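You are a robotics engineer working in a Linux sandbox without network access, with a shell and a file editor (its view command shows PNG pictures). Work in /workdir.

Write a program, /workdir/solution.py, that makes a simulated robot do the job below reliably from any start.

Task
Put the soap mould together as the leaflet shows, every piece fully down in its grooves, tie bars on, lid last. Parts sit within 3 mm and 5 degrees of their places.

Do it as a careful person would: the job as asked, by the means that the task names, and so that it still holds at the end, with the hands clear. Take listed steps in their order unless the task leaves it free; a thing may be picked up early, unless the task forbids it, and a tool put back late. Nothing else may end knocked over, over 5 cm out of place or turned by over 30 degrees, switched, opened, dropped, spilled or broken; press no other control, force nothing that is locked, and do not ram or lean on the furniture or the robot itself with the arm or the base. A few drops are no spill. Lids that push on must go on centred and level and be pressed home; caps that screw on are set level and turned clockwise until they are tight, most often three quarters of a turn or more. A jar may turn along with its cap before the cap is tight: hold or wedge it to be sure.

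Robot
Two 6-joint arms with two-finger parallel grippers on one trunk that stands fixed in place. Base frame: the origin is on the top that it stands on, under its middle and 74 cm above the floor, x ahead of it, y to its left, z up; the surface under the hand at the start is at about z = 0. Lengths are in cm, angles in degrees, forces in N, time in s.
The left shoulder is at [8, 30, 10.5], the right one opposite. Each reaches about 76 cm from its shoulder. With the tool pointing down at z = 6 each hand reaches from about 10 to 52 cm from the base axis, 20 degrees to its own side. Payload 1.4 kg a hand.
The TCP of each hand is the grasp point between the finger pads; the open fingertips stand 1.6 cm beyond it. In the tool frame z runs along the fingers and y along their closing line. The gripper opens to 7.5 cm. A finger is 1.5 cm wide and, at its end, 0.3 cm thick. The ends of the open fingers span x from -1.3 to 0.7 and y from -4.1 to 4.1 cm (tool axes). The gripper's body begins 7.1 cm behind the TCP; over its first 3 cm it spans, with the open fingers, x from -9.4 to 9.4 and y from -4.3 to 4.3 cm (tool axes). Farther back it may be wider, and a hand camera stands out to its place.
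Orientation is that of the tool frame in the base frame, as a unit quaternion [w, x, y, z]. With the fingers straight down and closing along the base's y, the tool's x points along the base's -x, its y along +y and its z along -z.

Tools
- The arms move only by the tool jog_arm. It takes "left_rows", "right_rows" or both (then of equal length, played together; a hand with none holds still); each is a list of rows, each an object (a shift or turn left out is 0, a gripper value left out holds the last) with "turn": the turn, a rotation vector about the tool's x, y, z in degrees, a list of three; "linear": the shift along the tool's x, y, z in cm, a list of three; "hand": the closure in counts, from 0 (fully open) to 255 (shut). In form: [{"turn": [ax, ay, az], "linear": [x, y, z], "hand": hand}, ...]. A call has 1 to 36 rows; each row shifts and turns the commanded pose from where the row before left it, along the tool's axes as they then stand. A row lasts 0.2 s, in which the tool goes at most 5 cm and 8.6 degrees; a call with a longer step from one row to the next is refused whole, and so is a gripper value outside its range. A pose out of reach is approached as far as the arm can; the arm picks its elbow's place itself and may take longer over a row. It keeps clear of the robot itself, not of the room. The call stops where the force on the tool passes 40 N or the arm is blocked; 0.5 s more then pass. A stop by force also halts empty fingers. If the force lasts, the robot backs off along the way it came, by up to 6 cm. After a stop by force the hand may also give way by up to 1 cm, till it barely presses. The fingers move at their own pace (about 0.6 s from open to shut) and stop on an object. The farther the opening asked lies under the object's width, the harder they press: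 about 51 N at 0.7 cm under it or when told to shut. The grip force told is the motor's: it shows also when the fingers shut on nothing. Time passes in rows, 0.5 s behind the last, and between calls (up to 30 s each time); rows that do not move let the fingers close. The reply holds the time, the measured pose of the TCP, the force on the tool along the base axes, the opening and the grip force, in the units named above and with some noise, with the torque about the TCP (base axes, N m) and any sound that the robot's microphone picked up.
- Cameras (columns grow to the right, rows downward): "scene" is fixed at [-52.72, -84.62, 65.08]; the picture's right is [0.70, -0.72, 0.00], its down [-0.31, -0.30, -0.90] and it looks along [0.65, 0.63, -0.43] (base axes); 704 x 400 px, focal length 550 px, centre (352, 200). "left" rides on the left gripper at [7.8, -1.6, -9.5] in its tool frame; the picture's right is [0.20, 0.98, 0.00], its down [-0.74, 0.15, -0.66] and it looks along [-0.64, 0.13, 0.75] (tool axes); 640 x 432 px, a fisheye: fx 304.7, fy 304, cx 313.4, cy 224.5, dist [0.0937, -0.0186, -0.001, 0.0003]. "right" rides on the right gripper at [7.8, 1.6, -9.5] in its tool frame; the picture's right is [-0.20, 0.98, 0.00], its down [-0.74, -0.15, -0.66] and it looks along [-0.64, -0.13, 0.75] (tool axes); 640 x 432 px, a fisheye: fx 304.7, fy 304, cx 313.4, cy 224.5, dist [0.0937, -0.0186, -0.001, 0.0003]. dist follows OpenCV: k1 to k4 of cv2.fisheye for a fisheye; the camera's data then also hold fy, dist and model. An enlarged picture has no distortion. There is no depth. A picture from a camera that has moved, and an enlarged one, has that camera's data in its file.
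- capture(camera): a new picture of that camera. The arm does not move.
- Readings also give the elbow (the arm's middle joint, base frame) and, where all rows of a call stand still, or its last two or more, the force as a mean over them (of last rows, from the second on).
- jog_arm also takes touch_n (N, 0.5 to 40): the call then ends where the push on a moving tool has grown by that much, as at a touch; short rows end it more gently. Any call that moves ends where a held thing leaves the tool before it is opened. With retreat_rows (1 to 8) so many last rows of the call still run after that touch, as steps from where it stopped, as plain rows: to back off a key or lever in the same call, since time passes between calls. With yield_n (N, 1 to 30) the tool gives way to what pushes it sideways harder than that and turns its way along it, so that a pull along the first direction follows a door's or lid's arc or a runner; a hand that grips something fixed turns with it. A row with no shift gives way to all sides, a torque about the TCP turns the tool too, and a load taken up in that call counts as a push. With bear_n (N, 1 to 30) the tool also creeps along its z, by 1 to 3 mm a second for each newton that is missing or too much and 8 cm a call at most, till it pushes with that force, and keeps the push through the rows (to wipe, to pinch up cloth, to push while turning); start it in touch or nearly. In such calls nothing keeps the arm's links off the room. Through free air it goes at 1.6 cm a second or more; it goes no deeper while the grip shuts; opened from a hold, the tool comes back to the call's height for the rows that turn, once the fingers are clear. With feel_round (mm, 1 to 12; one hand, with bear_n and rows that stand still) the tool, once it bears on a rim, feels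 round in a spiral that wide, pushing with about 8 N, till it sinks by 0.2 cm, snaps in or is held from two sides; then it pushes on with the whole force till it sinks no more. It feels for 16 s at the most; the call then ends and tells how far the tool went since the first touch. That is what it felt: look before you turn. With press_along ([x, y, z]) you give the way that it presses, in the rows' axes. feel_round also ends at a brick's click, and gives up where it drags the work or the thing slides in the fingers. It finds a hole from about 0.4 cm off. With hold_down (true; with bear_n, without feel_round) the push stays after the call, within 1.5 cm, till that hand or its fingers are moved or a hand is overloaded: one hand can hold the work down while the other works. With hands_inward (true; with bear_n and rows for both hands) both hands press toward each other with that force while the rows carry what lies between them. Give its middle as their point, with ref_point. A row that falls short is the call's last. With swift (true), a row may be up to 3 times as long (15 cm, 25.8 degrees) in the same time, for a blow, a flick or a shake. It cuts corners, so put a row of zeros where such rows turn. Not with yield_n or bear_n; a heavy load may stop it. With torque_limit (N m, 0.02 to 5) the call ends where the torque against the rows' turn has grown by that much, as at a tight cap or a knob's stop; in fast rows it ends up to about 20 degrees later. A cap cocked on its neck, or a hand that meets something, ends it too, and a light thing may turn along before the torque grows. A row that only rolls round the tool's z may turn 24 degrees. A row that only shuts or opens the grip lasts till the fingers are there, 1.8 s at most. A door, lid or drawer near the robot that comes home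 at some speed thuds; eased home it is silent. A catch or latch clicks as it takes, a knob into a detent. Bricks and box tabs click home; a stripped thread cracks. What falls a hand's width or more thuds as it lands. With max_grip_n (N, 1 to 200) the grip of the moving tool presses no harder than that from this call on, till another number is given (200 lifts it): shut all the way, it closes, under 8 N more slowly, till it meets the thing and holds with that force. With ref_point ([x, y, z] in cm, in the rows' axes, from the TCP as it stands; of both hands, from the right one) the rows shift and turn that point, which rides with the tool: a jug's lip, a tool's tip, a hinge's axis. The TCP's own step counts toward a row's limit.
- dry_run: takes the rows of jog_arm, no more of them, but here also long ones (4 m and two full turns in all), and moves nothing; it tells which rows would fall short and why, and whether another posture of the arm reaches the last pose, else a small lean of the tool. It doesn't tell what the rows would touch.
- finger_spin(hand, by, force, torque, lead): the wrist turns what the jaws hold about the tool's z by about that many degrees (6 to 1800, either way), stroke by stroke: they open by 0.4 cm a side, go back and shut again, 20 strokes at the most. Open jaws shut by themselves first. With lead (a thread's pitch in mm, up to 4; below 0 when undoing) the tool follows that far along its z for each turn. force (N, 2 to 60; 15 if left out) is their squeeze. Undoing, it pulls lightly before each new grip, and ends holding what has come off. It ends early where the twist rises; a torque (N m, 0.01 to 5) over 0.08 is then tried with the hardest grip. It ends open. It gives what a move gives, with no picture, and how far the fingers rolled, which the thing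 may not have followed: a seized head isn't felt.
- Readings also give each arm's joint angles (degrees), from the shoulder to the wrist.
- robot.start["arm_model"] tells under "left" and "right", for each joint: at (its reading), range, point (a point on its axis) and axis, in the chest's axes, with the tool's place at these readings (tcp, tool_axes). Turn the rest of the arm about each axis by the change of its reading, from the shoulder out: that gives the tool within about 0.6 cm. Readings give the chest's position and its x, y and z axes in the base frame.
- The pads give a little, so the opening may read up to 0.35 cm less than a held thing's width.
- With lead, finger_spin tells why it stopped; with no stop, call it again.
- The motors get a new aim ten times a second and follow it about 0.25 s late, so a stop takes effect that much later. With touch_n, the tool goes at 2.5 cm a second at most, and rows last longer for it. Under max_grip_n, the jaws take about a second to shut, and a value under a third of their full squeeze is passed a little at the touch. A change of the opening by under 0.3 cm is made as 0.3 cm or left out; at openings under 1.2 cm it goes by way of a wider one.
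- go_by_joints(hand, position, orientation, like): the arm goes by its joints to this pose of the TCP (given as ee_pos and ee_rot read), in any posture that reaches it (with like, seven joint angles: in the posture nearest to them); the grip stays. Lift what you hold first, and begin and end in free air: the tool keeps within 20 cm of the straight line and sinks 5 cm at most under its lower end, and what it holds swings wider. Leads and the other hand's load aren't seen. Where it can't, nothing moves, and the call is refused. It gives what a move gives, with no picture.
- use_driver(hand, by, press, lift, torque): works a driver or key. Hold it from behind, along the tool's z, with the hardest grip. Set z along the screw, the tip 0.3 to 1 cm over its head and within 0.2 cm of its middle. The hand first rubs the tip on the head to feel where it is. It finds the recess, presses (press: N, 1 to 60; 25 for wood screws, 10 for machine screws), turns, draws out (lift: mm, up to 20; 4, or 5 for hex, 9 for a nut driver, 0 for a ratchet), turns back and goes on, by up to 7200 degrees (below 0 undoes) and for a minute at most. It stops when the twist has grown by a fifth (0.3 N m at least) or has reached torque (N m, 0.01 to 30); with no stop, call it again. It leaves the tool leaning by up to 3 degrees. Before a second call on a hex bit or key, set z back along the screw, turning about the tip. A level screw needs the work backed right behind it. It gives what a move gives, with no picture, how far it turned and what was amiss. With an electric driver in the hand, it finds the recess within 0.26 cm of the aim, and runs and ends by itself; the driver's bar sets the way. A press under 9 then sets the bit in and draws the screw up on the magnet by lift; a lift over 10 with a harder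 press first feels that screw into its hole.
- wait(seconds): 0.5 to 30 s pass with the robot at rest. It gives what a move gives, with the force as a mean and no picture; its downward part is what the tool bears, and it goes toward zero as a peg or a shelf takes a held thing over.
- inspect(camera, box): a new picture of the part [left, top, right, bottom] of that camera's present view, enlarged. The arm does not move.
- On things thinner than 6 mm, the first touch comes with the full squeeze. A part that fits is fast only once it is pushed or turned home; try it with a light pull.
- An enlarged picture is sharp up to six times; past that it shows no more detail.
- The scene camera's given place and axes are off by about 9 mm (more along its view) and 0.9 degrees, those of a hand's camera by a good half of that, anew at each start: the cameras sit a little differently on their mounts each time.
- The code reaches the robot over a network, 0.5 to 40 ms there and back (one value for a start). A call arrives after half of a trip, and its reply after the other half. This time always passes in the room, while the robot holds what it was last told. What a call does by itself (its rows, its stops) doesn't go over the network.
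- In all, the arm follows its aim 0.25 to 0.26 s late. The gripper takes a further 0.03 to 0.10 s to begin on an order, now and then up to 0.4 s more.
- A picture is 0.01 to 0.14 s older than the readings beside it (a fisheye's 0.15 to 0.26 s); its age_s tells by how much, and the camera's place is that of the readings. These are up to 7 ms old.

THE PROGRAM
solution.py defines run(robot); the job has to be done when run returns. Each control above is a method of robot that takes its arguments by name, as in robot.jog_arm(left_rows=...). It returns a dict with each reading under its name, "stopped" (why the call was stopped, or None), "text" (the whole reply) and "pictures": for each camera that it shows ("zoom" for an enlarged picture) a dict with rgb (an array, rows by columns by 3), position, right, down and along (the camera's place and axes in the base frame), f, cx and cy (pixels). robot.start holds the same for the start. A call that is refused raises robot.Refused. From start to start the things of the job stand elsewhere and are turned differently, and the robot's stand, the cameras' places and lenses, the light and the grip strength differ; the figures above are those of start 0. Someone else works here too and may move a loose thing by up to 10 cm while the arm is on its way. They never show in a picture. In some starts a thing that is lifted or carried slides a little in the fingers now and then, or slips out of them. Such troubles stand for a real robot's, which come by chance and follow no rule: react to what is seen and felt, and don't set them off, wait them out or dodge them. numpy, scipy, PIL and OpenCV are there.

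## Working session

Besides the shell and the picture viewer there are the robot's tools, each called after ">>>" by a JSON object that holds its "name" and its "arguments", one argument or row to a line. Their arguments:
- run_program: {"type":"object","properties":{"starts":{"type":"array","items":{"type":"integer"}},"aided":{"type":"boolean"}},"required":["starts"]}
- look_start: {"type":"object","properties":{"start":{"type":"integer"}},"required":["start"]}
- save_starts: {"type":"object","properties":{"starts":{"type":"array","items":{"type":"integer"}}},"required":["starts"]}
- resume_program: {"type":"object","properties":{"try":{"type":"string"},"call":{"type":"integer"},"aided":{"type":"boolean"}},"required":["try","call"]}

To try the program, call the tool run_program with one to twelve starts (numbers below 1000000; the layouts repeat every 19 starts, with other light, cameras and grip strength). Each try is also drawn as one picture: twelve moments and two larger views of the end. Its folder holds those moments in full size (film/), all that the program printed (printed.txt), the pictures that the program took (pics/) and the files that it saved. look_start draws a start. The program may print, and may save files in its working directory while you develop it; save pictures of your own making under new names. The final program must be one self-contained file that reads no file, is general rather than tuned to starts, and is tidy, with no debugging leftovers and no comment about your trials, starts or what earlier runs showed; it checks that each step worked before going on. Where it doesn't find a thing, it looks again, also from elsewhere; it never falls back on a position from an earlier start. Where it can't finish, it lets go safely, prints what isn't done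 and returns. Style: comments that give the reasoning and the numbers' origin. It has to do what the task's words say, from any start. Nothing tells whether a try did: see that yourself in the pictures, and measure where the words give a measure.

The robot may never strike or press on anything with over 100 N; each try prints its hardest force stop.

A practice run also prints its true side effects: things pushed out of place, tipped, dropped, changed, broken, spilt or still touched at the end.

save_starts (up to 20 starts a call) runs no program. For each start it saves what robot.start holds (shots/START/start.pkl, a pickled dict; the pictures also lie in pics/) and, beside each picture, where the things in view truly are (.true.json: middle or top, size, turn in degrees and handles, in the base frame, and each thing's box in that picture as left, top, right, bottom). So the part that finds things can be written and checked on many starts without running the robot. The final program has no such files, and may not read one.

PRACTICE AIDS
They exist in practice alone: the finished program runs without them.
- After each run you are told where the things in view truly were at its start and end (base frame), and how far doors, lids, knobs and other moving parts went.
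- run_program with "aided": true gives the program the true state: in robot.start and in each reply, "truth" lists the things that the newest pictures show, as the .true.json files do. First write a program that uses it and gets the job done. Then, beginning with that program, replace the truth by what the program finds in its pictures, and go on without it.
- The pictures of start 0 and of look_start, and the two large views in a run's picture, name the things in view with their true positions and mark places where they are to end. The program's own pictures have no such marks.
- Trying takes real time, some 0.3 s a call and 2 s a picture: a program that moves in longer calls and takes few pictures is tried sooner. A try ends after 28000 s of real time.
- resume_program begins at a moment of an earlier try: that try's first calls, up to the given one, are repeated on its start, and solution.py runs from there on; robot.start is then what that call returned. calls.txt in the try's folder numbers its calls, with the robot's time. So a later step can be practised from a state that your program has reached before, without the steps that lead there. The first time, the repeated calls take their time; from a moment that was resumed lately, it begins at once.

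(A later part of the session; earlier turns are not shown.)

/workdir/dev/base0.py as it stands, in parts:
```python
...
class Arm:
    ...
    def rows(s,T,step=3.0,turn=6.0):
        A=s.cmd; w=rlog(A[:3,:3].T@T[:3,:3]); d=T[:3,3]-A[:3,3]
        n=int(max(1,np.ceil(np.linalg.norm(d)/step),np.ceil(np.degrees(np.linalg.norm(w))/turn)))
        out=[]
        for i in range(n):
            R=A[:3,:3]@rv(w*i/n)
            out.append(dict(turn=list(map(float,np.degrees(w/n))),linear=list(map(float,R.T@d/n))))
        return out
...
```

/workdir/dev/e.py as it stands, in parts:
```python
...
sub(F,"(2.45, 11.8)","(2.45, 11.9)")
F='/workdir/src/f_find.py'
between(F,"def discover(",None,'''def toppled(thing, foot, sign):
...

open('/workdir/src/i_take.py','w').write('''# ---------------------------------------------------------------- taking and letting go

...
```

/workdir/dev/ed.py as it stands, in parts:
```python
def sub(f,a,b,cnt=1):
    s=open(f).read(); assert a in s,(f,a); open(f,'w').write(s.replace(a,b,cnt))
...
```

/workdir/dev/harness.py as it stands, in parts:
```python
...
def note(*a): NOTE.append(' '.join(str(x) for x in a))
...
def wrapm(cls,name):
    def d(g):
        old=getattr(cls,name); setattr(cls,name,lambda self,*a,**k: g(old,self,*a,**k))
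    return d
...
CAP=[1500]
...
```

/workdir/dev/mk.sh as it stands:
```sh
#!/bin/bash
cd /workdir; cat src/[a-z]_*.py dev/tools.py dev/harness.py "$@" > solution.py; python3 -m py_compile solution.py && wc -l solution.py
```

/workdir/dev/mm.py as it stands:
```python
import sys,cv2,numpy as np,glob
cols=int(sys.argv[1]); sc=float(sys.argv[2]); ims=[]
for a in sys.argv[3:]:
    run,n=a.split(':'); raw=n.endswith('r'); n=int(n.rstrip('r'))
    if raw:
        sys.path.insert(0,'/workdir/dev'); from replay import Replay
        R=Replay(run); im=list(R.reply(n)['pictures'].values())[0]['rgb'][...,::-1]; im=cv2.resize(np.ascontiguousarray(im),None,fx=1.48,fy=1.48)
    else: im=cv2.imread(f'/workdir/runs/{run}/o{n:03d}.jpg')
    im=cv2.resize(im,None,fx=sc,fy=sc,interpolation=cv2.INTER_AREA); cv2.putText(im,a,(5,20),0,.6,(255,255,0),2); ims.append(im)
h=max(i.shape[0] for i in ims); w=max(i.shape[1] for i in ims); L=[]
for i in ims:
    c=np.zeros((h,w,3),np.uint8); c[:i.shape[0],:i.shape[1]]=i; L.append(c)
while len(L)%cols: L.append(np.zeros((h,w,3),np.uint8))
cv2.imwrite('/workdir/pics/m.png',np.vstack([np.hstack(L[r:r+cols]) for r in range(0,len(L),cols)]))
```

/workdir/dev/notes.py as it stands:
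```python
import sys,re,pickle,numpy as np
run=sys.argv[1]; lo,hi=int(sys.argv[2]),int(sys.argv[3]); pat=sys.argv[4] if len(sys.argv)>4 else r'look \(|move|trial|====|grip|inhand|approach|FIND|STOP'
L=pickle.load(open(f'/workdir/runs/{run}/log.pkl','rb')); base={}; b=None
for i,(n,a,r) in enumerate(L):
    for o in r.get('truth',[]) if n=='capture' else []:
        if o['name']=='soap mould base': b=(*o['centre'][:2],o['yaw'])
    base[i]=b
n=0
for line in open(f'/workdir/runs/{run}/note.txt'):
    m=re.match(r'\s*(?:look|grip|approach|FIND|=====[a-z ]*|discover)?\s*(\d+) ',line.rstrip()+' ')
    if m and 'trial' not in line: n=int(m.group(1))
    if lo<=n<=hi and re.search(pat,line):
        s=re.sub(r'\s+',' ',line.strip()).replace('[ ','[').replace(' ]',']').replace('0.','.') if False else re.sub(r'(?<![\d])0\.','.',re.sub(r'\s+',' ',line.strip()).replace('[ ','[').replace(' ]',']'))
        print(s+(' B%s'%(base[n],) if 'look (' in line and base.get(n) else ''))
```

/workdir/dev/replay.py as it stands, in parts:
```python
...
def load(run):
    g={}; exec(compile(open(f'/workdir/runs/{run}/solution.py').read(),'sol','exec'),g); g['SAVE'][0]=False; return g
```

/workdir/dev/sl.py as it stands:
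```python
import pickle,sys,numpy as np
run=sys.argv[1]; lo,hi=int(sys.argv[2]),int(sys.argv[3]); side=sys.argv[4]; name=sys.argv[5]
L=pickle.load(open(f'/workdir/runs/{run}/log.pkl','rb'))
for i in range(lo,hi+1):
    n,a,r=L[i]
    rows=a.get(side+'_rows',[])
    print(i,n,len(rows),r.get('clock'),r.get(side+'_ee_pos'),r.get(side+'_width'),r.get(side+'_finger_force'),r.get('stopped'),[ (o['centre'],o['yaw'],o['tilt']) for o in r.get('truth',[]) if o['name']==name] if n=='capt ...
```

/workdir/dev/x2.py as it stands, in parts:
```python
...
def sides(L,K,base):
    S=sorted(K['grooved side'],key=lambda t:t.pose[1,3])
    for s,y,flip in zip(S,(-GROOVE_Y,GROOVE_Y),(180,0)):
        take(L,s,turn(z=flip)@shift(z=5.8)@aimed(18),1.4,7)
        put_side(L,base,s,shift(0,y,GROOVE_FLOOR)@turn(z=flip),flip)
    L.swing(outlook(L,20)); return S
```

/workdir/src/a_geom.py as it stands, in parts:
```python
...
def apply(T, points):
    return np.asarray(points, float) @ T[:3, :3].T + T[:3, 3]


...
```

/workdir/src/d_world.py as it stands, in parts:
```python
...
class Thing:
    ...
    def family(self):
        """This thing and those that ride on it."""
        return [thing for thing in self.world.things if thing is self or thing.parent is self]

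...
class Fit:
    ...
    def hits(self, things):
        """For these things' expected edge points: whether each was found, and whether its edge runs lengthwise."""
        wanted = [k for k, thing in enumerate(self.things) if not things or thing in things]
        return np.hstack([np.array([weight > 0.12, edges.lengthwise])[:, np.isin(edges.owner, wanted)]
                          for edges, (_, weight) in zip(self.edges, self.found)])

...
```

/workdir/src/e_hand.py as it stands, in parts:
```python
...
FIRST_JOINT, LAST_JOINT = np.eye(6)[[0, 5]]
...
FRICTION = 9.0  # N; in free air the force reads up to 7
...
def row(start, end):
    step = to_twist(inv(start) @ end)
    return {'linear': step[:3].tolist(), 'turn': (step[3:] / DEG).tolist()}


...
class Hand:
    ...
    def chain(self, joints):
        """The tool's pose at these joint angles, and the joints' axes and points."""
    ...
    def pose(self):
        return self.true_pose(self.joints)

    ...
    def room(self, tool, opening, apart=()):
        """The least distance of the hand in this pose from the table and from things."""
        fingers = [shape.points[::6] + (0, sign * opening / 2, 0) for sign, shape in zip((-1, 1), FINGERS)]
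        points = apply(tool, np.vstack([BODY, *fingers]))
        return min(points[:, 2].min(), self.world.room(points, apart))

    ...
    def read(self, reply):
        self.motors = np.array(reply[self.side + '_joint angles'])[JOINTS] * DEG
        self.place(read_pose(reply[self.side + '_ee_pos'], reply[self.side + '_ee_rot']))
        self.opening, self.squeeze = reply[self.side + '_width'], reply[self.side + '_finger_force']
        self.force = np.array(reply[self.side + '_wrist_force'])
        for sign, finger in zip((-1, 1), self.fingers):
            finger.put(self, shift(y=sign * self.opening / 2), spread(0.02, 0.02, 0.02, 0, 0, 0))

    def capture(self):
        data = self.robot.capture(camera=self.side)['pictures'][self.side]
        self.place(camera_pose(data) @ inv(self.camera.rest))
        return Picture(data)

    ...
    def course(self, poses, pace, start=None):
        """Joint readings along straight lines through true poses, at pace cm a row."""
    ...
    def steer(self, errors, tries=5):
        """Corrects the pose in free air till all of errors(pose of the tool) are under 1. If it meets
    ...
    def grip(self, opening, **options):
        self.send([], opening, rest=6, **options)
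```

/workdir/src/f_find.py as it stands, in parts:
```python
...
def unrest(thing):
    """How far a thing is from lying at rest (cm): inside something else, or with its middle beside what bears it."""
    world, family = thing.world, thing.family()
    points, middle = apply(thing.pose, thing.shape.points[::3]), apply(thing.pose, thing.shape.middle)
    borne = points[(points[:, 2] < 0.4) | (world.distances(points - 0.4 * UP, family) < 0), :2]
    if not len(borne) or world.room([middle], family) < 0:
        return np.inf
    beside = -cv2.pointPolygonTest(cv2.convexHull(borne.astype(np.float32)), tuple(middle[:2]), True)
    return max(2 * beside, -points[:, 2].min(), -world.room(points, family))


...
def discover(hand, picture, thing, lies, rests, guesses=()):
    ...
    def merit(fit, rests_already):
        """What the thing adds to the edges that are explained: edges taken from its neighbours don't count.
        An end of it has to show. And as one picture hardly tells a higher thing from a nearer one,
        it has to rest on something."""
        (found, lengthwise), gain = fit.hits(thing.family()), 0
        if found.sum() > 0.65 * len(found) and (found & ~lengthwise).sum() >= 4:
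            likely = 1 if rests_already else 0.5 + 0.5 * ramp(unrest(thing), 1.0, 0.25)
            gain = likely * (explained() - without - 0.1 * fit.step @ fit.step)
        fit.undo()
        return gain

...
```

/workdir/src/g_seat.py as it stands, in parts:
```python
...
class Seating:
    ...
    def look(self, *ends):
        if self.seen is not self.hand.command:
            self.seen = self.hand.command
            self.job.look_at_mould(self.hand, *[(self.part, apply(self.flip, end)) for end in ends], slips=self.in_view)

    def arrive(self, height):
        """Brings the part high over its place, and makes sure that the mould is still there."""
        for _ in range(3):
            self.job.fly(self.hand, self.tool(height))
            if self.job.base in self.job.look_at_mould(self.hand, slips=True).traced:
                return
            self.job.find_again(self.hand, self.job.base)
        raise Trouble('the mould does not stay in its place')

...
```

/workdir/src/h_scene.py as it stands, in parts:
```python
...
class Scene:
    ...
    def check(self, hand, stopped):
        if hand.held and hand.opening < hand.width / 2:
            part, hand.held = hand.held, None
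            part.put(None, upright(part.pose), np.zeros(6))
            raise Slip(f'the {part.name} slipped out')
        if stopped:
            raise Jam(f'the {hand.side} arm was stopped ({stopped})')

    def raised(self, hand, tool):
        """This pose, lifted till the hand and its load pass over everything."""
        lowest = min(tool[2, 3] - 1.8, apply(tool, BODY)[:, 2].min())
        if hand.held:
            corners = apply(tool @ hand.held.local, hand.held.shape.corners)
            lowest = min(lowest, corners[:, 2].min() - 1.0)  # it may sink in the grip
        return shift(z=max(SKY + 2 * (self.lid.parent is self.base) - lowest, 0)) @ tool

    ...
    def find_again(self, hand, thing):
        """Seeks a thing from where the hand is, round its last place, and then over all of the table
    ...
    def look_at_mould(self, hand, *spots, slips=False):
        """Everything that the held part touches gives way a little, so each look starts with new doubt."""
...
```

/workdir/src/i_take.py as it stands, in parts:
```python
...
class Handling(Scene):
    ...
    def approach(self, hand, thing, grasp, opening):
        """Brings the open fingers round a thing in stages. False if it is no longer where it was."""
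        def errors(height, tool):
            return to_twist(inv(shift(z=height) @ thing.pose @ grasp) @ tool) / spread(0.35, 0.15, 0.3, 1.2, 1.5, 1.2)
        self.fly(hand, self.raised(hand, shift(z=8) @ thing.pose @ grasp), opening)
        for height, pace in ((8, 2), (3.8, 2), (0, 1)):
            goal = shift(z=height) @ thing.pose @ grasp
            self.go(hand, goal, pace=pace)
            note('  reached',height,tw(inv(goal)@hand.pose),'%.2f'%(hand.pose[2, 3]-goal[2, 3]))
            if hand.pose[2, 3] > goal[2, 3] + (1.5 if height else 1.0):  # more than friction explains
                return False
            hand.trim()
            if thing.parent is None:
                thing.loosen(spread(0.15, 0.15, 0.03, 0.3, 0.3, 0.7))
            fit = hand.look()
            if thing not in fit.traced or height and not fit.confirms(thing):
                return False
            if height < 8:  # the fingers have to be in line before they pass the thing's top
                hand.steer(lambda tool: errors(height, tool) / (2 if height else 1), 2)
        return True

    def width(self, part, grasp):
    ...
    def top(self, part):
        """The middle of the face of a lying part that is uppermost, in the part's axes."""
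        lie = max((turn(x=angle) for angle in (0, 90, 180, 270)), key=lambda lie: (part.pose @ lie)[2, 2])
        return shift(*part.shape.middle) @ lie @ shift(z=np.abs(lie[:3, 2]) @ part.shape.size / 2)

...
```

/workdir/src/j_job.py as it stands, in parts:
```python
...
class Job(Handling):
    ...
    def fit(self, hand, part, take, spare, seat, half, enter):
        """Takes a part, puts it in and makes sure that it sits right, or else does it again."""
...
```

```bash
cd /workdir && python3 dev/notes.py 027_start17 470 530 'discover|approach|FIND|measure|====|grip|reached' | cut -c1-200; echo; python3 dev/notes.py 027_start11 455 498 '.' | cut -c1-220; echo;  python3 dev/notes.py 027_start14 580 600 '.' | cut -c1-220
```

```text
grip 486 (4.1,) 4.09 .0
===== tie bar 488
measure 493 tie bar False [. . . . -. .] [44.13 -33.57 1.33] -48 [-. -. 1.]
FIND 493 tie bar
discover 494 tie bar False
discover 496 tie bar False
discover 498 tie bar True [15.74 -32.57 1.49] 50 [. -. 1.]
measure 504 tie bar False [-.02 .02 -. 1.02 1.2 .19] [15.72 -32.58 1.48] 50 [-.02 .01 1.]
FIND 504 tie bar
discover 505 tie bar True [15.68 -32.5 1.44] 51 [-.02 .06 1.]
measure 511 tie bar True [.03 .02 .08 1.36 1.22 .05] [15.69 -32.47 1.51] 51 [-.04 .08 1.]
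reached 8 [-.08 .01 -.25 -.33 -.19 .07] .26
reached 3.8 [-.22 .1 .01 -.35 -.31 -.72] .06
reached 0 [.03 .01 -.16 .17 -.13 .17] .15
approach 525 tie bar True [-.11 . -.13 -.49 .67 .48] grasp [1.5 . 2.5] 180
grip 526 (0,) 2.1 53.0

look 456 left .72 264 inn [.05 .09 .02 .1 -.2 .01] chi 2.3
reached 0 [.01 -.08 -.01 -.04 -.28 .44] -.00
look 458 left .83 199 inn [.03 -.02 .01 -.03 . -.04] chi 2.5
hop 459 [1 0 0 0 0 0] [-.6 . . . . .] miss [.12 -.05 .19 -.14 . .28]
hop 460 [1 0 0 0 0 0] [-.2 . . . . .] miss [-.01 .06 -.07 .05 . .]
approach 460 lid True [.3 -.1 .11 -.96 -.06 -1.02] grasp [. . 3.45] 130
grip 461 (0,) 2.89 54.0
look 464 left .91 504 inn [.01 .05 .01 -.02 -.11 -.04] chi 3.7
look 470 right .86 1034 inn [-.05 .01 -.17 .02 -. .09] chi 4.5 ['base']
look 471 left .97 239 inn [.06 .06 -.03 .19 .15 -.09] chi 5.1 ['side']
FIND 471 base
look 473 left .94 162 inn [-.03 -.03 .01 -.04 .01 .02] chi 1.9
discover 473 base False
look 476 left .92 359 inn [-.03 .03 -.05 .1 -.22 .06] chi 2.1
discover 476 base False
look 478 left .98 186 inn [.07 .07 . -.06 -.03 .1] chi 1.9
discover 478 base True [26.98 4.48 -.04] -36 [-. -. 1.]
look 480 left .95 238 inn [-.02 .03 .08 .07 -.06 .08] chi 2.9
hop 481 [1 1 1 1 1 1] [-.25 -1.46 6.91 -7.84 -.29 -.45] miss [.18 -.14 .26 .42 -.14 -.33]
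hop 482 [1 1 1 1 0 0] [-.27 .19 -.31 -.36 . .] miss [-.07 -.29 -.01 -.02 -.22 .03]
look 483 left .98 255 inn [.01 -.01 .03 .01 .07 -.02] chi 1.9
483 look (-.06 .04) far [.03 .03 2.3] near [.03 .09 2.24] roll -.3 F [1.7 -.3 -1.6] tilt [-.2 1.7] ERR [. -.07 -.03] tilt 1/1 B(28.7, 5.9, 146.0)
hop 484 [1 0 0 0 0 1] [.09 . . . . .23] miss [.06 -.09 .41 -.37 .01 -.06]
look 485 left .96 257 inn [.05 -.01 .04 -.04 .1 -.03] chi 4.4
485 look (-.05 .00) far [.04 .04 2.17] near [.04 .07 2.1] roll -.3 F [1.3 .2 -2.1] tilt [-.2 2.2] ERR [. -.07 -.07] tilt 1/1 B(28.7, 5.9, 146.0)
hop 486 [1 0 0 0 0 0] [.08 . . . . .] miss [-.05 -.11 .2 -.18 .02 .02]
look 487 left .96 252 inn [.02 -.01 .01 -.03 .01 -.02] chi 1.6
487 look (.03 .06) far [.05 .05 2.16] near [.05 .06 2.08] roll -.4 F [.4 -.2 -2.3] tilt [-.2 1.5] ERR [.02 -.07 -.08] tilt 1/1 B(28.7, 5.9, 146.0)
488 move far [-. .08 .83] near [-. .07 .76] roll -.4 F [1.4 -1.2 -2.3] tilt [-.2 1.5]
look 489 left .97 277 inn [-.01 -.04 -.01 -.02 . -.] chi 1.5
489 look (.08 .07) far [.02 .07 .81] near [.02 .06 .8] roll -.4 F [1.4 -1.2 -2.3] tilt [-.2 1.2] ERR [-.01 -.06 -.09] tilt 1/1 B(28.7, 5.9, 146.0)
490 move far [-.07 .1 -.01] near [-.07 .07 -.09] roll -.4 F [1.6 -.8 .5] tilt [-.2 1.2]
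look 491 left .97 309 inn [-. -.01 -.02 . .05 .06] chi 1.7
491 look (.10 .07) far [-.08 .08 .05] near [-.08 .09 -.02] roll -.3 F [1.6 -.8 .5] tilt [-.2 1.1] ERR [-.03 .01 -.09] tilt 1/1 B(28.7, 5.9, 146.0)
492 move far [-.1 .06 .] near [-.1 .05 -.11] roll -.2 F [2. -2.1 1.] tilt [-.2 1.1]
grip 494 (5.890000000000001,) 5.88 .1
look 496 left .98 391 inn [.01 -.07 -.05 -.07 .18 .] chi 2.6
sits 496 True [-. .07 -.02 .16 .19 -.21] ERR [.06 -.02 -.02] tilt 0/0
placed [('t', .15, -.08, -.07, -.47, .04, .03)]
===== clearing the left hand 496
placed [('t', .15, -.08, -.07, -.47, .04, .03)]
===== clearing the right hand 497
placed [('t', .15, -.08, -.07, -.47, .04, .03)]

===== lid 580
look 583 left .94 521 inn [.11 -.07 .01 -.16 -.25 -.1] chi 3.0
look 586 left .86 542 inn [-.07 -.09 .04 .04 .09 .17] chi 4.6
measure 586 lid True [.02 .06 -. -.68 -.07 -.03] [32.32 36.79 1.43] -1 [-. -.01 1.]
reached 8 [-.12 .17 -.24 .01 -.25 .26] .26
look 589 left .83 428 inn [.08 .03 .03 .01 -.03 -.03] chi 3.8 ['lid']
approach 589 lid False [-2.29 .18 -7.95 .05 -.28 .29] grasp [. . 3.45] 130
FIND 589 lid
look 590 left .85 481 inn [.03 -.01 .03 .04 -.05 -.04] chi 4.6
discover 590 lid True [29.8 38.46 1.45] -1 [-. . 1.]
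look 593 left .91 776 inn [-.16 -.23 -.03 -.33 .14 .08] chi 4.3
look 596 left .98 554 inn [.05 -.03 .08 .01 .19 .18] chi 3.2
measure 596 lid True [-.07 -.03 -.02 .18 -.25 .06] [29.73 38.43 1.44] -1 [. . 1.]
reached 8 [-.09 -. -.34 -.05 .13 .05] .36
look 600 left .90 593 inn [.08 .03 .01 .09 -.15 -.02] chi 4.0
reached 3.8 [-.09 .09 .11 -.35 -.17 .12] -.09
```

```bash
cd /workdir && python3 dev/notes.py 027_start17 435 472 'discover|approach|FIND|measure|====|grip|reached' | cut -c1-200; python3 - <<'E'
import pickle,numpy as np
L=pickle.load(open('/workdir/runs/027_start9/log.pkl','rb'))
for i in list(range(460,466))+list(range(474,480))+list(range(488,497)):
    n,a,r=L[i]
    if n=='jog_arm': print(i,len(a['right_rows']),r['right_ee_pos'],r['right_wrist_force'],r['right_joint angles'])
E
rm -f pics/m.png; python3 dev/mm.py 2 0.7 027_start11:470 027_start17:493 027_start17:504 027_start9:418
```

```text
grip 446 (2.12,) 2.1 .0
===== tie bar 448
discover 451 tie bar True [43.99 -33.61 1.4] -48 [-. -. 1.]
discover 451 tie bar True [43.97 -33.61 1.41] -48 [-. -. 1.]
measure 457 tie bar True [.03 .11 -.05 .37 -.31 -.1] [44.08 -33.55 1.35] -48 [. . 1.]
reached 8 [.05 -.1 .09 .08 .08 .28] -.10
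reached 3.8 [-.03 -.07 -.15 -.5 -.02 -.07] .15
reached 0 [-.27 .3 -.66 -.7 -1.02 -.04] .72
approach 465 tie bar True [-.05 -.04 -. -.03 -.46 -.32] grasp [. . 2.1] 180
grip 466 (0,) 2.1 52.9
460 14 [53.27, -47.37, 13.02] [3.6, -1.3, 2.0] [-21.3, 41.3, 0.0, 48.2, 65.1, 82.2, -17.2]
461 2 [53.53, -47.46, 11.33] [2.8, -1.5, -0.3] [-21.4, 40.3, 0.0, 53.9, 60.0, 82.0, -16.1]
463 4 [53.17, -47.65, 7.14] [3.6, -1.9, 0.7] [-22.0, 38.1, 0.0, 67.3, 48.3, 81.3, -16.0]
465 5 [53.5, -47.49, 4.63] [-2.3, 0.1, -0.1] [-21.7, 38.1, 0.0, 73.3, 41.1, 81.2, -16.0]
474 13 [53.0, -47.89, 13.08] [4.8, -2.6, 0.9] [-21.8, 39.9, 0.0, 50.6, 63.4, 82.7, -17.4]
475 2 [53.47, -47.47, 11.68] [1.3, -0.8, 1.1] [-21.4, 39.8, 0.0, 54.1, 59.9, 82.0, -16.2]
477 4 [53.3, -47.16, 6.74] [2.8, -1.2, 1.1] [-21.4, 38.3, 0.0, 67.9, 47.8, 81.5, -16.0]
479 5 [53.79, -47.24, 4.83] [-0.4, -0.9, 0.7] [-21.3, 38.4, 0.0, 72.4, 41.6, 81.2, -16.0]
488 14 [53.09, -47.75, 12.86] [3.9, -2.0, 1.0] [-21.7, 40.6, 0.0, 49.8, 64.1, 82.1, -17.8]
489 2 [53.38, -47.51, 11.44] [3.9, -0.6, 0.9] [-21.7, 39.9, 0.0, 54.3, 59.9, 81.6, -16.1]
491 4 [53.52, -47.39, 7.34] [1.6, -1.5, 1.1] [-21.6, 38.5, 0.0, 66.3, 48.7, 81.3, -16.0]
493 5 [53.42, -47.28, 4.11] [-3.3, 0.3, -0.8] [-21.6, 38.4, 0.0, 73.8, 40.9, 81.1, -16.2]
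495 5 [53.74, -47.37, 3.96] [-0.7, -0.6, 0.6] [-21.5, 39.6, 0.0, 72.1, 41.7, 81.1, -16.1]
496 5 [53.57, -47.32, 3.2] [0.7, -0.2, 0.8] [-21.5, 39.8, 0.0, 73.4, 40.5, 81.1, -16.1]
```

View /workdir/pics/m.png

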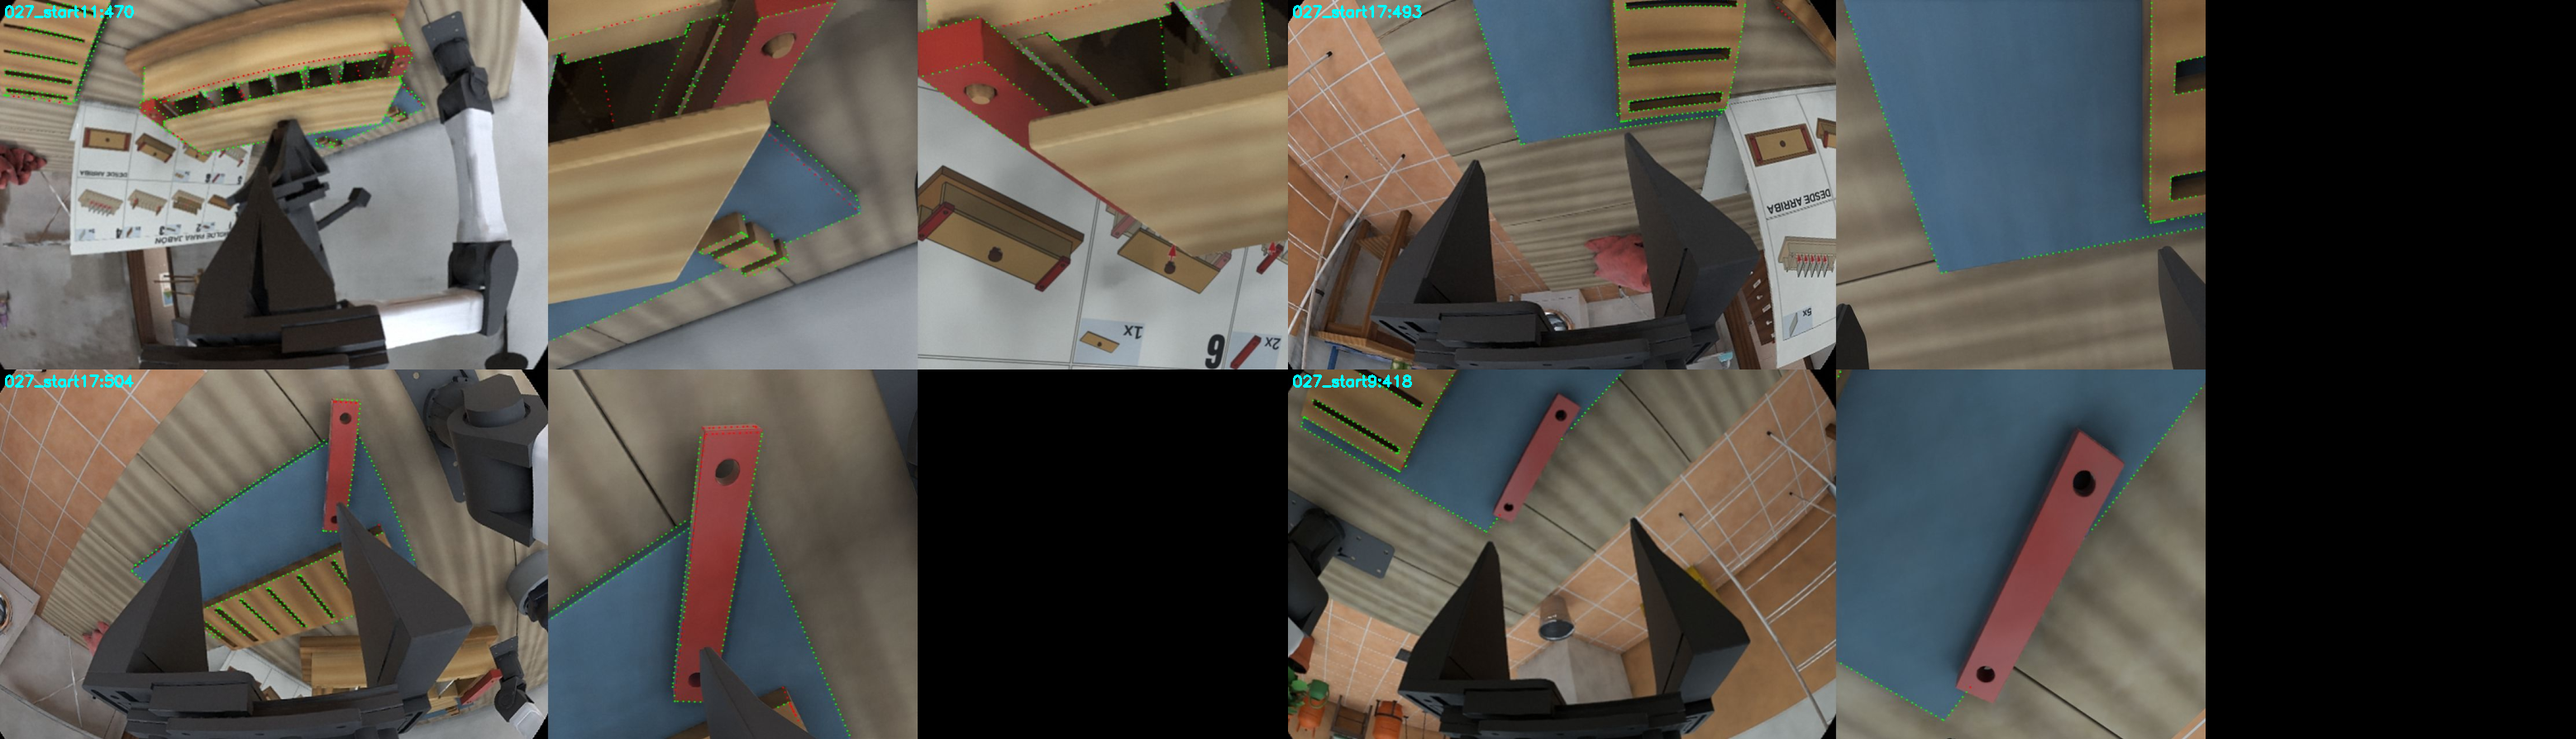

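```bash
cd /workdir && cat dev/ed.py dev/x7.py && python3 - <<'E'
import sys; sys.path.insert(0,'dev')
from ed import *
sub('i_take',"""            if hand.pose[2, 3] > goal[2, 3] + (1.5 if height else 1.0):  # more than friction explains
                return False
""","""            if hand.pose[2, 3] > goal[2, 3] + 2 or hand.force[2] > FRICTION:  # far out, friction explains 1.5 cm
                return False
""") if False else None
E
```

```text
def sub(f,a,b,cnt=1):
    s=open(f).read(); assert a in s,(f,a); open(f,'w').write(s.replace(a,b,cnt))
def between(f,a,b,new):
    s=open(f).read(); i=s.index(a); j=s.index(b,i) if b else len(s); open(f,'w').write(s[:i]+new+s[j:])
def _run(robot):
    job=Job(robot); h=job.right; L=job.left
    job.survey()
    seed=int(robot.start['right_ee_pos'][2]*100); rng=np.random.default_rng(seed)
    P=job.dividers+job.ends
    def drop(hand,part,choose,spare):
        job.grasp(hand,part,choose,spare); T=hand.pose; b=part.pose
        hand.line(shift(z=2.5)@T,pace=.8); T=hand.pose
        path=hand.course([shift(z=10)@T],2.0); k=rng.integers(1,4)
        rows=[]
        for q in path:
            c=hand.chain(q+hand.lead*FIRST_JOINT)[0]@hand.trail; rows.append(row(hand.command,c)); hand.command=c
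        rows[k]['hand']=int(255*(1-(hand.opening+.4)/7.5))
        hand.read(robot.jog_arm(**{hand.side+'_rows':rows+[{}]})); hand.command=hand.reading
        part.forget(); hand.capture(); hand.grip(7.5); hand.trim()
        for v in job.vantages(hand,b[:2,3],2):
            job.fly(hand,job.raised(hand,v)); hand.look()
        nm={'side':'grooved side'}.get(part.name,part.name)
        print(part.name,k,hand.robot.n,'at',b[:2,3],[(o['centre'],o['yaw'],o['tilt']) for o in robot.truth if o['name']==nm and (o['tilt']>3 or o['centre'][2]>(4.3 if nm=='divider' else 4.6 if nm=='end board' else 6.2))])
    for k in ((5,2,0),(6,3,0))[seed%2]:
        p=P[k]
        try: drop(h,p,lambda:turn(z=180*(p.pose[1,0]<0))@plate_grasp(p),1.8)
        except Trouble as t: print(k,t)
    s=job.sides[0]
    drop(L,s,lambda:turn(z=180*(s.pose[0,0]<0))@SIDE_GRASP,2.2)
```

```bash
cd /workdir && python3 - <<'E'
import sys; sys.path.insert(0,'dev')
from ed import *
f='src/i_take.py'
sub(f,"""            if hand.pose[2, 3] > goal[2, 3] + (1.5 if height else 1.0):  # more than friction explains
                return False
""","""            if hand.pose[2, 3] > goal[2, 3] + 2 or hand.force[2] > FRICTION:  # far out, friction explains 1.5 cm
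                return False
""")
sub(f,"""            if height < 8:  # the fingers have to be in line before they pass the thing's top
                hand.steer(lambda tool: errors(height, tool) / (2 if height else 1), 2)
        return True
""","""            # The fingers have to be in line before they pass the thing's top.
            if height < 8 and not hand.steer(lambda tool: errors(height, tool) / (2 if height else 1), 3):
                return False
        return hand.pose[2, 3] < goal[2, 3] + 1
""")
f='src/f_find.py'
sub(f,"""    if not len(borne) or world.room([middle], family) < 0:
        return np.inf
""","""    if not len(borne):
        return np.inf
""")
sub(f,"""        it has to rest on something.\"\"\"
        (found, lengthwise), gain = fit.hits(thing.family()), 0
        if found.sum() > 0.65 * len(found) and (found & ~lengthwise).sum() >= 4:
""","""        it has to rest on something, and not within it.\"\"\"
        (found, lengthwise), gain = fit.hits(thing.family()), 0
        free = world.room([apply(thing.pose, thing.shape.middle)], thing.family()) > -0.1
        if free and found.sum() > 0.65 * len(found) and (found & ~lengthwise).sum() >= 4:
""")
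f='src/g_seat.py'
sub(f,"""            if self.job.base in self.job.look_at_mould(self.hand, slips=True).traced:
                return
""","""            base = self.job.base
            if base in self.job.look_at_mould(self.hand, slips=True).traced or base in self.hand.look().traced:
                return
""")
sub(f,"self.job.find_again(self.hand, self.job.base)","self.job.find_again(self.hand, base)")
E
cat > dev/x9.py <<'E'

# ======== experiment: parts are dropped on their first lift
CAP[0]=3000
DROPPED=set(); RNG=[None]; WHICH=[None]
def want(job,part):
    if RNG[0] is None:
        seed=int(ROB[0].start['right_ee_pos'][2]*100+ROB[0].start['left_ee_pos'][2]*1000); RNG[0]=np.random.default_rng(seed)
        WHICH[0]=PLANNED(job,RNG[0])
    return part in WHICH[0] and part not in DROPPED
def PLANNED(job,rng):
    P=job.ends+job.dividers
    return [job.sides[rng.integers(2)],*[P[k] for k in rng.choice(7,3,replace=False)],job.ties[rng.integers(2)],job.lid]
INTAKE=[False]
@wrapm(Job,'take')
def _(old,s,*a,**k):
    INTAKE[0]=True
    try: return old(s,*a,**k)
    finally: INTAKE[0]=False
@wrapm(Job,'rise')
def _(old,s,hand):
    part=hand.held
    if not(INTAKE[0] and part and want(s,part)): return old(s,hand)
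    DROPPED.add(part); robot=hand.robot; b=part.pose
    path=hand.course([s.raised(hand,hand.pose)],2.0); k=min(RNG[0].integers(1,4),len(path)-1); rows=[]
    for q in path[:k+3]:
        c=hand.chain(q+hand.lead*FIRST_JOINT)[0]@hand.trail; rows.append(row(hand.command,c)); hand.command=c
    rows[k]['hand']=int(255*(1-(hand.opening+.4)/7.5))
    hand.read(robot.jog_arm(**{hand.side+'_rows':rows+[{}]})); hand.command=hand.reading
    hand.grip(0); hand.capture()
    nm={'side':'grooved side','lid':'mould lid'}.get(part.name,part.name)
    os_=[o for o in robot.truth if o['name']==nm]
    o=[(o['centre'],o['yaw'],o['tilt']) for o in os_ if min(o['tilt'],180-o['tilt'])>3 or len(os_)==1]
    print('DROP',robot.n,part.name,k,o); note('FIND',robot.n,'drop')
    s.check(hand,None)
E
dev/mk.sh dev/x9.py
```

```text
2185 solution.py
```

>>> {"name": "run_program", "arguments": {
  "starts": [1,6,3,4],
  "aided": true
}}

```text
start 1: the program ran to its end; ended at 273 s after 171 calls; force stops 0; side effects: none; picture: runs/028_start1/film.png
truly, at the start (base frame, cm): soap mould base middle [29.2, 5.2, 1.3], turned 22.0 degrees; grooved side middle [41.6, 53.4, 6.0], turned 5.0 degrees; grooved side middle [42.1, 47.9, 6.0], turned -175.0 degrees; mould lid middle [43.1, 37.6, 3.4], turned 5.0 degrees; end board middle [50.2, -21.7, 4.4], turned 3.0 degrees; end board middle [45.6, -22.0, 4.4], turned 3.0 degrees; divider middle [41.0, -22.2, 4.2], turned 3.0 degrees; divider middle [36.4, -22.5, 4.2], turned 3.0 degrees; divider middle [31.8, -22.8, 4.2], turned 3.0 degrees; divider middle [27.2, -23.0, 4.2], turned 3.0 degrees; divider middle [22.6, -23.3, 4.2], turned 3.0 degrees; tie bar middle [33.4, -36.3, 2.2], turned -153.0 degrees; tie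 bar middle [51.5, -36.2, 2.2], turned -39.0 degrees; soap mould dividers board middle [36.5, -27.5, 1.5], turned -87.0 degrees; soap mould sides board middle [42.5, 43.4, 1.5], turned -85.0 degrees; leaflet middle [64.5, 7.0, 13.3], turned -90.0 degrees
truly, at the end (base frame, cm): soap mould base middle [26.2, 5.6, 1.3], turned -31.0 degrees; grooved side middle [41.8, 53.4, 6.0], turned 5.0 degrees; grooved side middle [41.2, 49.9, 6.6], turned -175.0 degrees; mould lid middle [43.1, 37.6, 3.4], turned 5.0 degrees; end board middle [50.2, -21.7, 4.4], turned 3.0 degrees; end board middle [45.6, -22.0, 4.4], turned 3.0 degrees; divider middle [41.0, -22.2, 4.2], turned 3.0 degrees; divider middle [36.4, -22.5, 4.2], turned 3.0 degrees; divider middle [31.8, -22.8, 4.2], turned 3.0 degrees; divider middle [27.2, -23.0, 4.2], turned 3.0 degrees; divider middle [22.6, -23.3, 4.2], turned 3.0 degrees; tie bar middle [33.4, -36.3, 2.2], turned -153.0 degrees; tie bar middle [51.5, -36.2, 2.2], turned -39.0 degrees; soap mould dividers board middle [36.5, -27.5, 1.5], turned -87.0 degrees; soap mould sides board middle [42.5, 43.4, 1.5], turned -85.0 degrees
DROP 56 side 2 [([41.6, 53.8, 6.0], 5.0, 7), ([41.1, 50.4, 6.1], -175.0, 41)]
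Trying again: the side slipped out
FIND 57 side
ERECT 68
FIND 80 side
ERECT 88
FIND 100 side
ERECT 108
FIND 120 side
ERECT 128
FIND 144 side
FIND 152 side
FIND 156 side
FIND 160 side
FIND 164 side
Stopped, because the side could not be gripped. Not done: side, side, clearing the left hand, end board, end board, divider, divider, divider, divider, divider, tie bar, tie bar, clearing the right hand, lid, clearing the left hand, clearing the right hand
B(28,5,-31)

start 6: the program ran to its end; ended at 447 s after 270 calls; force stops 0; side effects: none; picture: runs/028_start6/film.png
truly, at the start (base frame, cm): soap mould base middle [30.6, 1.1, 1.3], turned -4.0 degrees; grooved side middle [40.4, 55.0, 6.0], turned -6.0 degrees; grooved side middle [39.8, 49.5, 6.0], turned 174.0 degrees; mould lid middle [35.8, 34.0, 3.4], turned -34.0 degrees; end board middle [50.9, -22.4, 4.4], turned 0.0 degrees; end board middle [46.3, -22.3, 4.4], turned 0.0 degrees; divider middle [41.7, -22.3, 4.2], turned 0.0 degrees; divider middle [37.1, -22.3, 4.2], turned 0.0 degrees; divider middle [32.5, -22.2, 4.2], turned 0.0 degrees; divider middle [27.9, -22.2, 4.2], turned 0.0 degrees; divider middle [23.3, -22.1, 4.2], turned 0.0 degrees; tie bar middle [33.3, -36.2, 2.2], turned -20.0 degrees; tie bar middle [50.2, -40.3, 0.8], turned -85.0 degrees; soap mould dividers board middle [36.8, -27.3, 1.5], turned -90.0 degrees; soap mould sides board middle [39.3, 45.0, 1.5], turned -96.0 degrees; leaflet middle [64.5, 7.0, 13.3], turned -90.0 degrees
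truly, at the end (base frame, cm): soap mould base middle [27.5, 5.3, 1.3], turned -36.0 degrees; grooved side middle [30.4, 9.3, 5.8], turned -36.0 degrees; grooved side middle [24.5, 1.3, 5.8], turned 144.0 degrees; mould lid middle [35.8, 34.0, 3.4], turned -34.0 degrees; end board middle [50.9, -22.4, 4.4], turned 0.0 degrees; end board middle [16.6, 13.3, 5.6], turned -36.0 degrees; divider middle [41.7, -22.3, 4.2], turned 0.0 degrees; divider middle [37.1, -22.3, 4.2], turned 0.0 degrees; divider middle [32.5, -22.2, 4.2], turned 0.0 degrees; divider middle [27.9, -22.2, 4.2], turned 0.0 degrees; divider middle [23.3, -22.1, 4.2], turned 0.0 degrees; tie bar middle [33.3, -36.2, 2.2], turned -20.0 degrees; tie bar middle [50.2, -40.3, 0.8], turned -85.0 degrees; soap mould dividers board middle [36.8, -27.3, 1.5], turned -90.0 degrees; soap mould sides board middle [39.3, 45.0, 1.5], turned -96.0 degrees
DROP 53 side 1 []
Trying again: the side slipped out
FIND 54 side
DROP 143 end board 2 []
Trying again: the end board slipped out
FIND 144 end board
FIND 151 end board
FIND 155 end board
FIND 159 end board
SLID 177 end board [ 0.47  0.03 -0.07  0.73 -0.47  0.11]
DROP 227 end board 3 []
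Trying again: the end board slipped out
FIND 228 end board
FIND 232 end board
FIND 239 end board
FIND 243 end board
FIND 247 end board
FIND 251 end board
FIND 255 end board
FIND 259 end board
FIND 263 end board
Stopped, because the end board could not be gripped. Not done: end board, divider, divider, divider, divider, divider, tie bar, tie bar, clearing the right hand, lid, clearing the left hand, clearing the right hand
B(28,6,-36) s+60 s+29 e++82

start 3: the program ran to its end; ended at 581 s after 372 calls; force stops 0; side effects: none; picture: runs/028_start3/film.png
truly, at the start (base frame, cm): soap mould base middle [25.8, 6.7, 1.3], turned -31.0 degrees; grooved side middle [39.3, 54.1, 6.0], turned 8.0 degrees; grooved side middle [40.1, 48.6, 6.0], turned -172.0 degrees; mould lid middle [40.3, 37.6, 3.4], turned -1.0 degrees; end board middle [50.0, -20.7, 4.4], turned 1.0 degrees; end board middle [45.4, -20.8, 4.4], turned 1.0 degrees; divider middle [40.8, -20.9, 4.2], turned 1.0 degrees; divider middle [36.2, -21.0, 4.2], turned 1.0 degrees; divider middle [31.6, -21.1, 4.2], turned 1.0 degrees; divider middle [27.0, -21.2, 4.2], turned 1.0 degrees; divider middle [22.4, -21.3, 4.2], turned 1.0 degrees; tie bar middle [26.2, -38.3, 2.0], turned 41.0 degrees; tie bar middle [42.1, -35.5, 2.2], turned -120.0 degrees; soap mould dividers board middle [36.1, -26.0, 1.5], turned -89.0 degrees; soap mould sides board middle [40.7, 44.2, 1.5], turned -82.0 degrees; leaflet middle [64.5, 7.0, 13.3], turned -90.0 degrees
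truly, at the end (base frame, cm): soap mould base middle [25.8, 6.7, 1.3], turned -31.0 degrees; grooved side middle [28.3, 10.9, 5.8], turned -31.0 degrees; grooved side middle [23.2, 2.5, 5.8], turned 149.0 degrees; mould lid middle [40.3, 37.6, 3.4], turned -1.0 degrees; end board middle [37.4, -0.2, 5.6], turned -32.0 degrees; end board middle [14.1, 13.6, 5.6], turned -32.0 degrees; divider middle [40.8, -20.9, 4.2], turned 1.0 degrees; divider middle [36.2, -21.0, 4.2], turned 1.0 degrees; divider middle [31.6, -21.1, 4.2], turned 1.0 degrees; divider middle [27.2, -21.1, 4.1], turned 1.0 degrees; divider middle [24.1, -20.3, 3.2], turned -81.0 degrees; tie bar middle [26.2, -38.3, 2.0], turned 41.0 degrees; tie bar middle [42.1, -35.5, 2.2], turned -120.0 degrees; soap mould dividers board middle [36.1, -26.0, 1.5], turned -89.0 degrees; soap mould sides board middle [40.7, 44.2, 1.5], turned -82.0 degrees
DROP 26 side 1 []
Trying again: the side slipped out
FIND 27 side
DROP 164 end board 3 []
Trying again: the end board slipped out
FIND 165 end board
FIND 172 end board
FIND 179 end board
SLID 199 end board [ 0.56 -0.01 -0.04  0.3  -0.53 -0.13]
DROP 241 divider 2 [([23.9, -20.5, 3.2], 173.0, 90)]
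Trying again: the divider slipped out
FIND 242 divider
PINCH_EDGES 249
FIND 262 divider
FIND 267 divider
PINCH_EDGES 274
FIND 287 divider
PINCH_EDGES 295
FIND 308 divider
PINCH_EDGES 316
NUDGE 316
FIND 323 divider
PINCH_EDGES 330
NUDGE 330
FIND 334 divider
PINCH_EDGES 341
NUDGE 341
FIND 345 divider
PINCH_EDGES 352
NUDGE 352
FIND 365 divider
Stopped, because the divider could not be gripped. Not done: divider, divider, divider, divider, divider, tie bar, tie bar, clearing the right hand, lid, clearing the left hand, clearing the right hand
B(26,6,-32) s+61 s+30 e++47 e++77

start 4: the program ran to its end; ended at 330 s after 219 calls; force stops 0; side effects: none; picture: runs/028_start4/film.png
truly, at the start (base frame, cm): soap mould base middle [30.3, 7.3, 1.3], turned -172.0 degrees; grooved side middle [40.7, 49.6, 6.0], turned -7.0 degrees; grooved side middle [40.1, 44.2, 6.0], turned 173.0 degrees; mould lid middle [38.9, 33.9, 3.4], turned -7.0 degrees; end board middle [50.5, -26.5, 4.4], turned 0.0 degrees; end board middle [45.9, -26.5, 4.4], turned 0.0 degrees; divider middle [41.3, -26.5, 4.2], turned 0.0 degrees; divider middle [36.7, -26.5, 4.2], turned 0.0 degrees; divider middle [32.1, -26.5, 4.2], turned 0.0 degrees; divider middle [27.5, -26.5, 4.2], turned 0.0 degrees; divider middle [22.9, -26.5, 4.2], turned 0.0 degrees; tie bar middle [24.7, -36.0, 2.2], turned 103.0 degrees; tie bar middle [21.4, -42.3, 2.2], turned 95.0 degrees; soap mould dividers board middle [36.5, -31.5, 1.5], turned -90.0 degrees; soap mould sides board middle [39.6, 39.7, 1.5], turned -97.0 degrees; leaflet middle [64.5, 2.0, 13.3], turned -90.0 degrees
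truly, at the end (base frame, cm): soap mould base middle [28.7, 5.8, 1.3], turned 147.0 degrees; grooved side middle [40.8, 50.0, 6.0], turned -6.0 degrees; grooved side middle [39.7, 46.8, 6.1], turned 174.0 degrees; mould lid middle [38.9, 33.9, 3.4], turned -7.0 degrees; end board middle [50.5, -26.5, 4.4], turned 0.0 degrees; end board middle [45.9, -26.5, 4.4], turned 0.0 degrees; divider middle [41.3, -26.5, 4.2], turned 0.0 degrees; divider middle [36.7, -26.5, 4.2], turned 0.0 degrees; divider middle [32.1, -26.5, 4.2], turned 0.0 degrees; divider middle [27.5, -26.5, 4.2], turned 0.0 degrees; divider middle [22.9, -26.5, 4.2], turned 0.0 degrees; tie bar middle [24.7, -36.0, 2.2], turned 103.0 degrees; tie bar middle [21.4, -42.3, 2.2], turned 95.0 degrees; soap mould dividers board middle [36.5, -31.5, 1.5], turned -90.0 degrees; soap mould sides board middle [39.6, 39.7, 1.5], turned -96.0 degrees
DROP 56 side 3 [([40.7, 50.0, 6.0], -6.0, 7), ([39.7, 46.8, 6.1], 174.0, 41)]
Trying again: the side slipped out
FIND 57 side
ERECT 64
FIND 76 side
ERECT 84
FIND 95 side
ERECT 103
FIND 114 side
ERECT 122
FIND 134 side
ERECT 142
FIND 154 side
ERECT 162
FIND 173 side
ERECT 181
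FIND 192 side
ERECT 200
FIND 211 side
Stopped, because the side could not be gripped. Not done: side, side, clearing the left hand, end board, end board, divider, divider, divider, divider, divider, tie bar, tie bar, clearing the right hand, lid, clearing the left hand, clearing the right hand
B(28,5,-34)
```

```bash
cd /workdir && cat > dev/tr.py <<'E'
# truth of named things over captures
import sys,pickle,numpy as np
run,lo,hi,name=sys.argv[1],int(sys.argv[2]),int(sys.argv[3]),sys.argv[4]
L=pickle.load(open(f'/workdir/runs/{run}/log.pkl','rb')); last=None
for i,(n,a,r) in enumerate(L):
    if lo<=i<=hi and n=='capture':
        t=[(o['centre'],o['yaw'],o['tilt']) for o in r.get('truth',[]) if o['name']==name and (len(sys.argv)<6 or min(o['tilt'],180-o['tilt'])>2)]
        if t!=last and t: print(i,t); last=t
E
python3 dev/notes.py 028_start4 55 96 'discover|approach|FIND|measure|====|grip|reached' | cut -c1-200; python3 dev/tr.py 028_start4 50 220 'grooved side'; python3 dev/sl.py 028_start4 64 78 left 'grooved side' | cut -c1-220; rm -f pics/m.png; python3 dev/mm.py 3 0.6 028_start4:57 028_start4:67 028_start4:69 028_start4:72 028_start4:77 028_start4:78
```

```text
grip 55 (0,) .0 44.7
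FIND 56 drop
FIND 57 side
discover 58 side True [39.15 43.04 2.71] 173 [-. .66 .75]
measure 64 side True [.06 -.11 .14 .26 -.04 .03] [39.11 43.22 2.75] 173 [-. .66 .75]
FIND 64 erect
reached 8 [-.01 -.04 -.14 .33 -.26 -.17] .13
reached 3.8 [-.04 .05 .65 .83 .68 -.13] -.60
reached 0 [-.19 -.06 -.62 -.24 -.17 .2] .65
approach 76 side False [-.15 -.03 -.65 -.37 -.02 -.09] grasp [-. 1.45 8.39] -12
FIND 76 side
discover 77 side True [39.11 43.26 2.7] 173 [-. .66 .75]
measure 84 side True [.05 .03 .06 .1 -.07 .06] [39.05 43.28 2.76] 173 [-. .66 .75]
FIND 84 erect
reached 8 [-.21 -.07 -.07 .48 -.21 .06] .13
reached 3.8 [.1 .06 .55 .5 .91 -.03] -.55
reached 0 [-.15 -.08 -.63 -.83 -.84 .24] .65
approach 95 side False [-.17 -.03 -.66 -.49 -.51 .02] grasp [-. 1.45 8.39] -12
FIND 95 side
discover 96 side True [39.08 43.28 2.75] 173 [. .65 .76]
51 [([40.7, 49.6, 6.0], -7.0, 0), ([40.1, 44.2, 6.0], 173.0, 0)]
56 [([40.7, 50.0, 6.0], -6.0, 7), ([39.7, 46.8, 6.1], 174.0, 41)]
80 [([40.8, 50.0, 6.0], -6.0, 7), ([39.7, 46.8, 6.1], 174.0, 41)]
64 inspect 0 None None None None None  []
65 jog_arm 14 88.7 [39.95, 48.44, 18.3] 3.61 0.0 None  []
66 jog_arm 2 89.6 [40.07, 48.22, 18.03] 3.61 0.1 None  []
67 capture 0 None None None None None [([40.7, 50.0, 6.0], -6.0, 7), ([39.7, 46.8, 6.1], 174.0, 41)] []
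68 jog_arm 4 91.2 [40.31, 48.19, 13.13] 3.61 0.0 None  []
69 capture 0 None None None None None [([40.7, 50.0, 6.0], -6.0, 7), ([39.7, 46.8, 6.1], 174.0, 41)] []
70 jog_arm 5 92.9 [39.99, 48.33, 13.76] 3.61 0.1 None  []
71 jog_arm 5 94.5 [40.04, 48.12, 10.59] 3.61 0.1 None  []
72 capture 0 None None None None None [([40.7, 50.0, 6.0], -6.0, 7), ([39.7, 46.8, 6.1], 174.0, 41)] []
73 jog_arm 5 96.2 [39.98, 48.3, 10.52] 3.59 0.1 None  []
74 jog_arm 5 97.8 [40.04, 48.21, 10.52] 3.59 0.0 None  []
75 jog_arm 5 99.3 [40.09, 48.16, 10.48] 3.59 0.0 None  []
76 jog_arm 2 100.3 [40.04, 48.14, 10.59] 3.59 0.0 None  []
77 capture 0 None None None None None [([40.7, 50.0, 6.0], -6.0, 7), ([39.7, 46.8, 6.1], 174.0, 41)] []
78 jog_arm 3 107.9 [40.0, 48.18, 12.92] 3.61 0.0 None  [][ WARN:0@0.015] global loadsave.cpp:275 findDecoder imread_('/workdir/runs/028_start4/o057.jpg'): can't open/read file: check file path/integrity
Traceback (most recent call last):
  File "/workdir/dev/mm.py", line 9, in <module>
    im=cv2.resize(im,None,fx=sc,fy=sc,interpolation=cv2.INTER_AREA); cv2.putText(im,a,(5,20),0,.6,(255,255,0),2); ims.append(im)
cv2.error: OpenCV(4.12.0) /io/opencv/modules/imgproc/src/resize.cpp:4208: error: (-215:Assertion failed) !ssize.empty() in function 'resize'
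```

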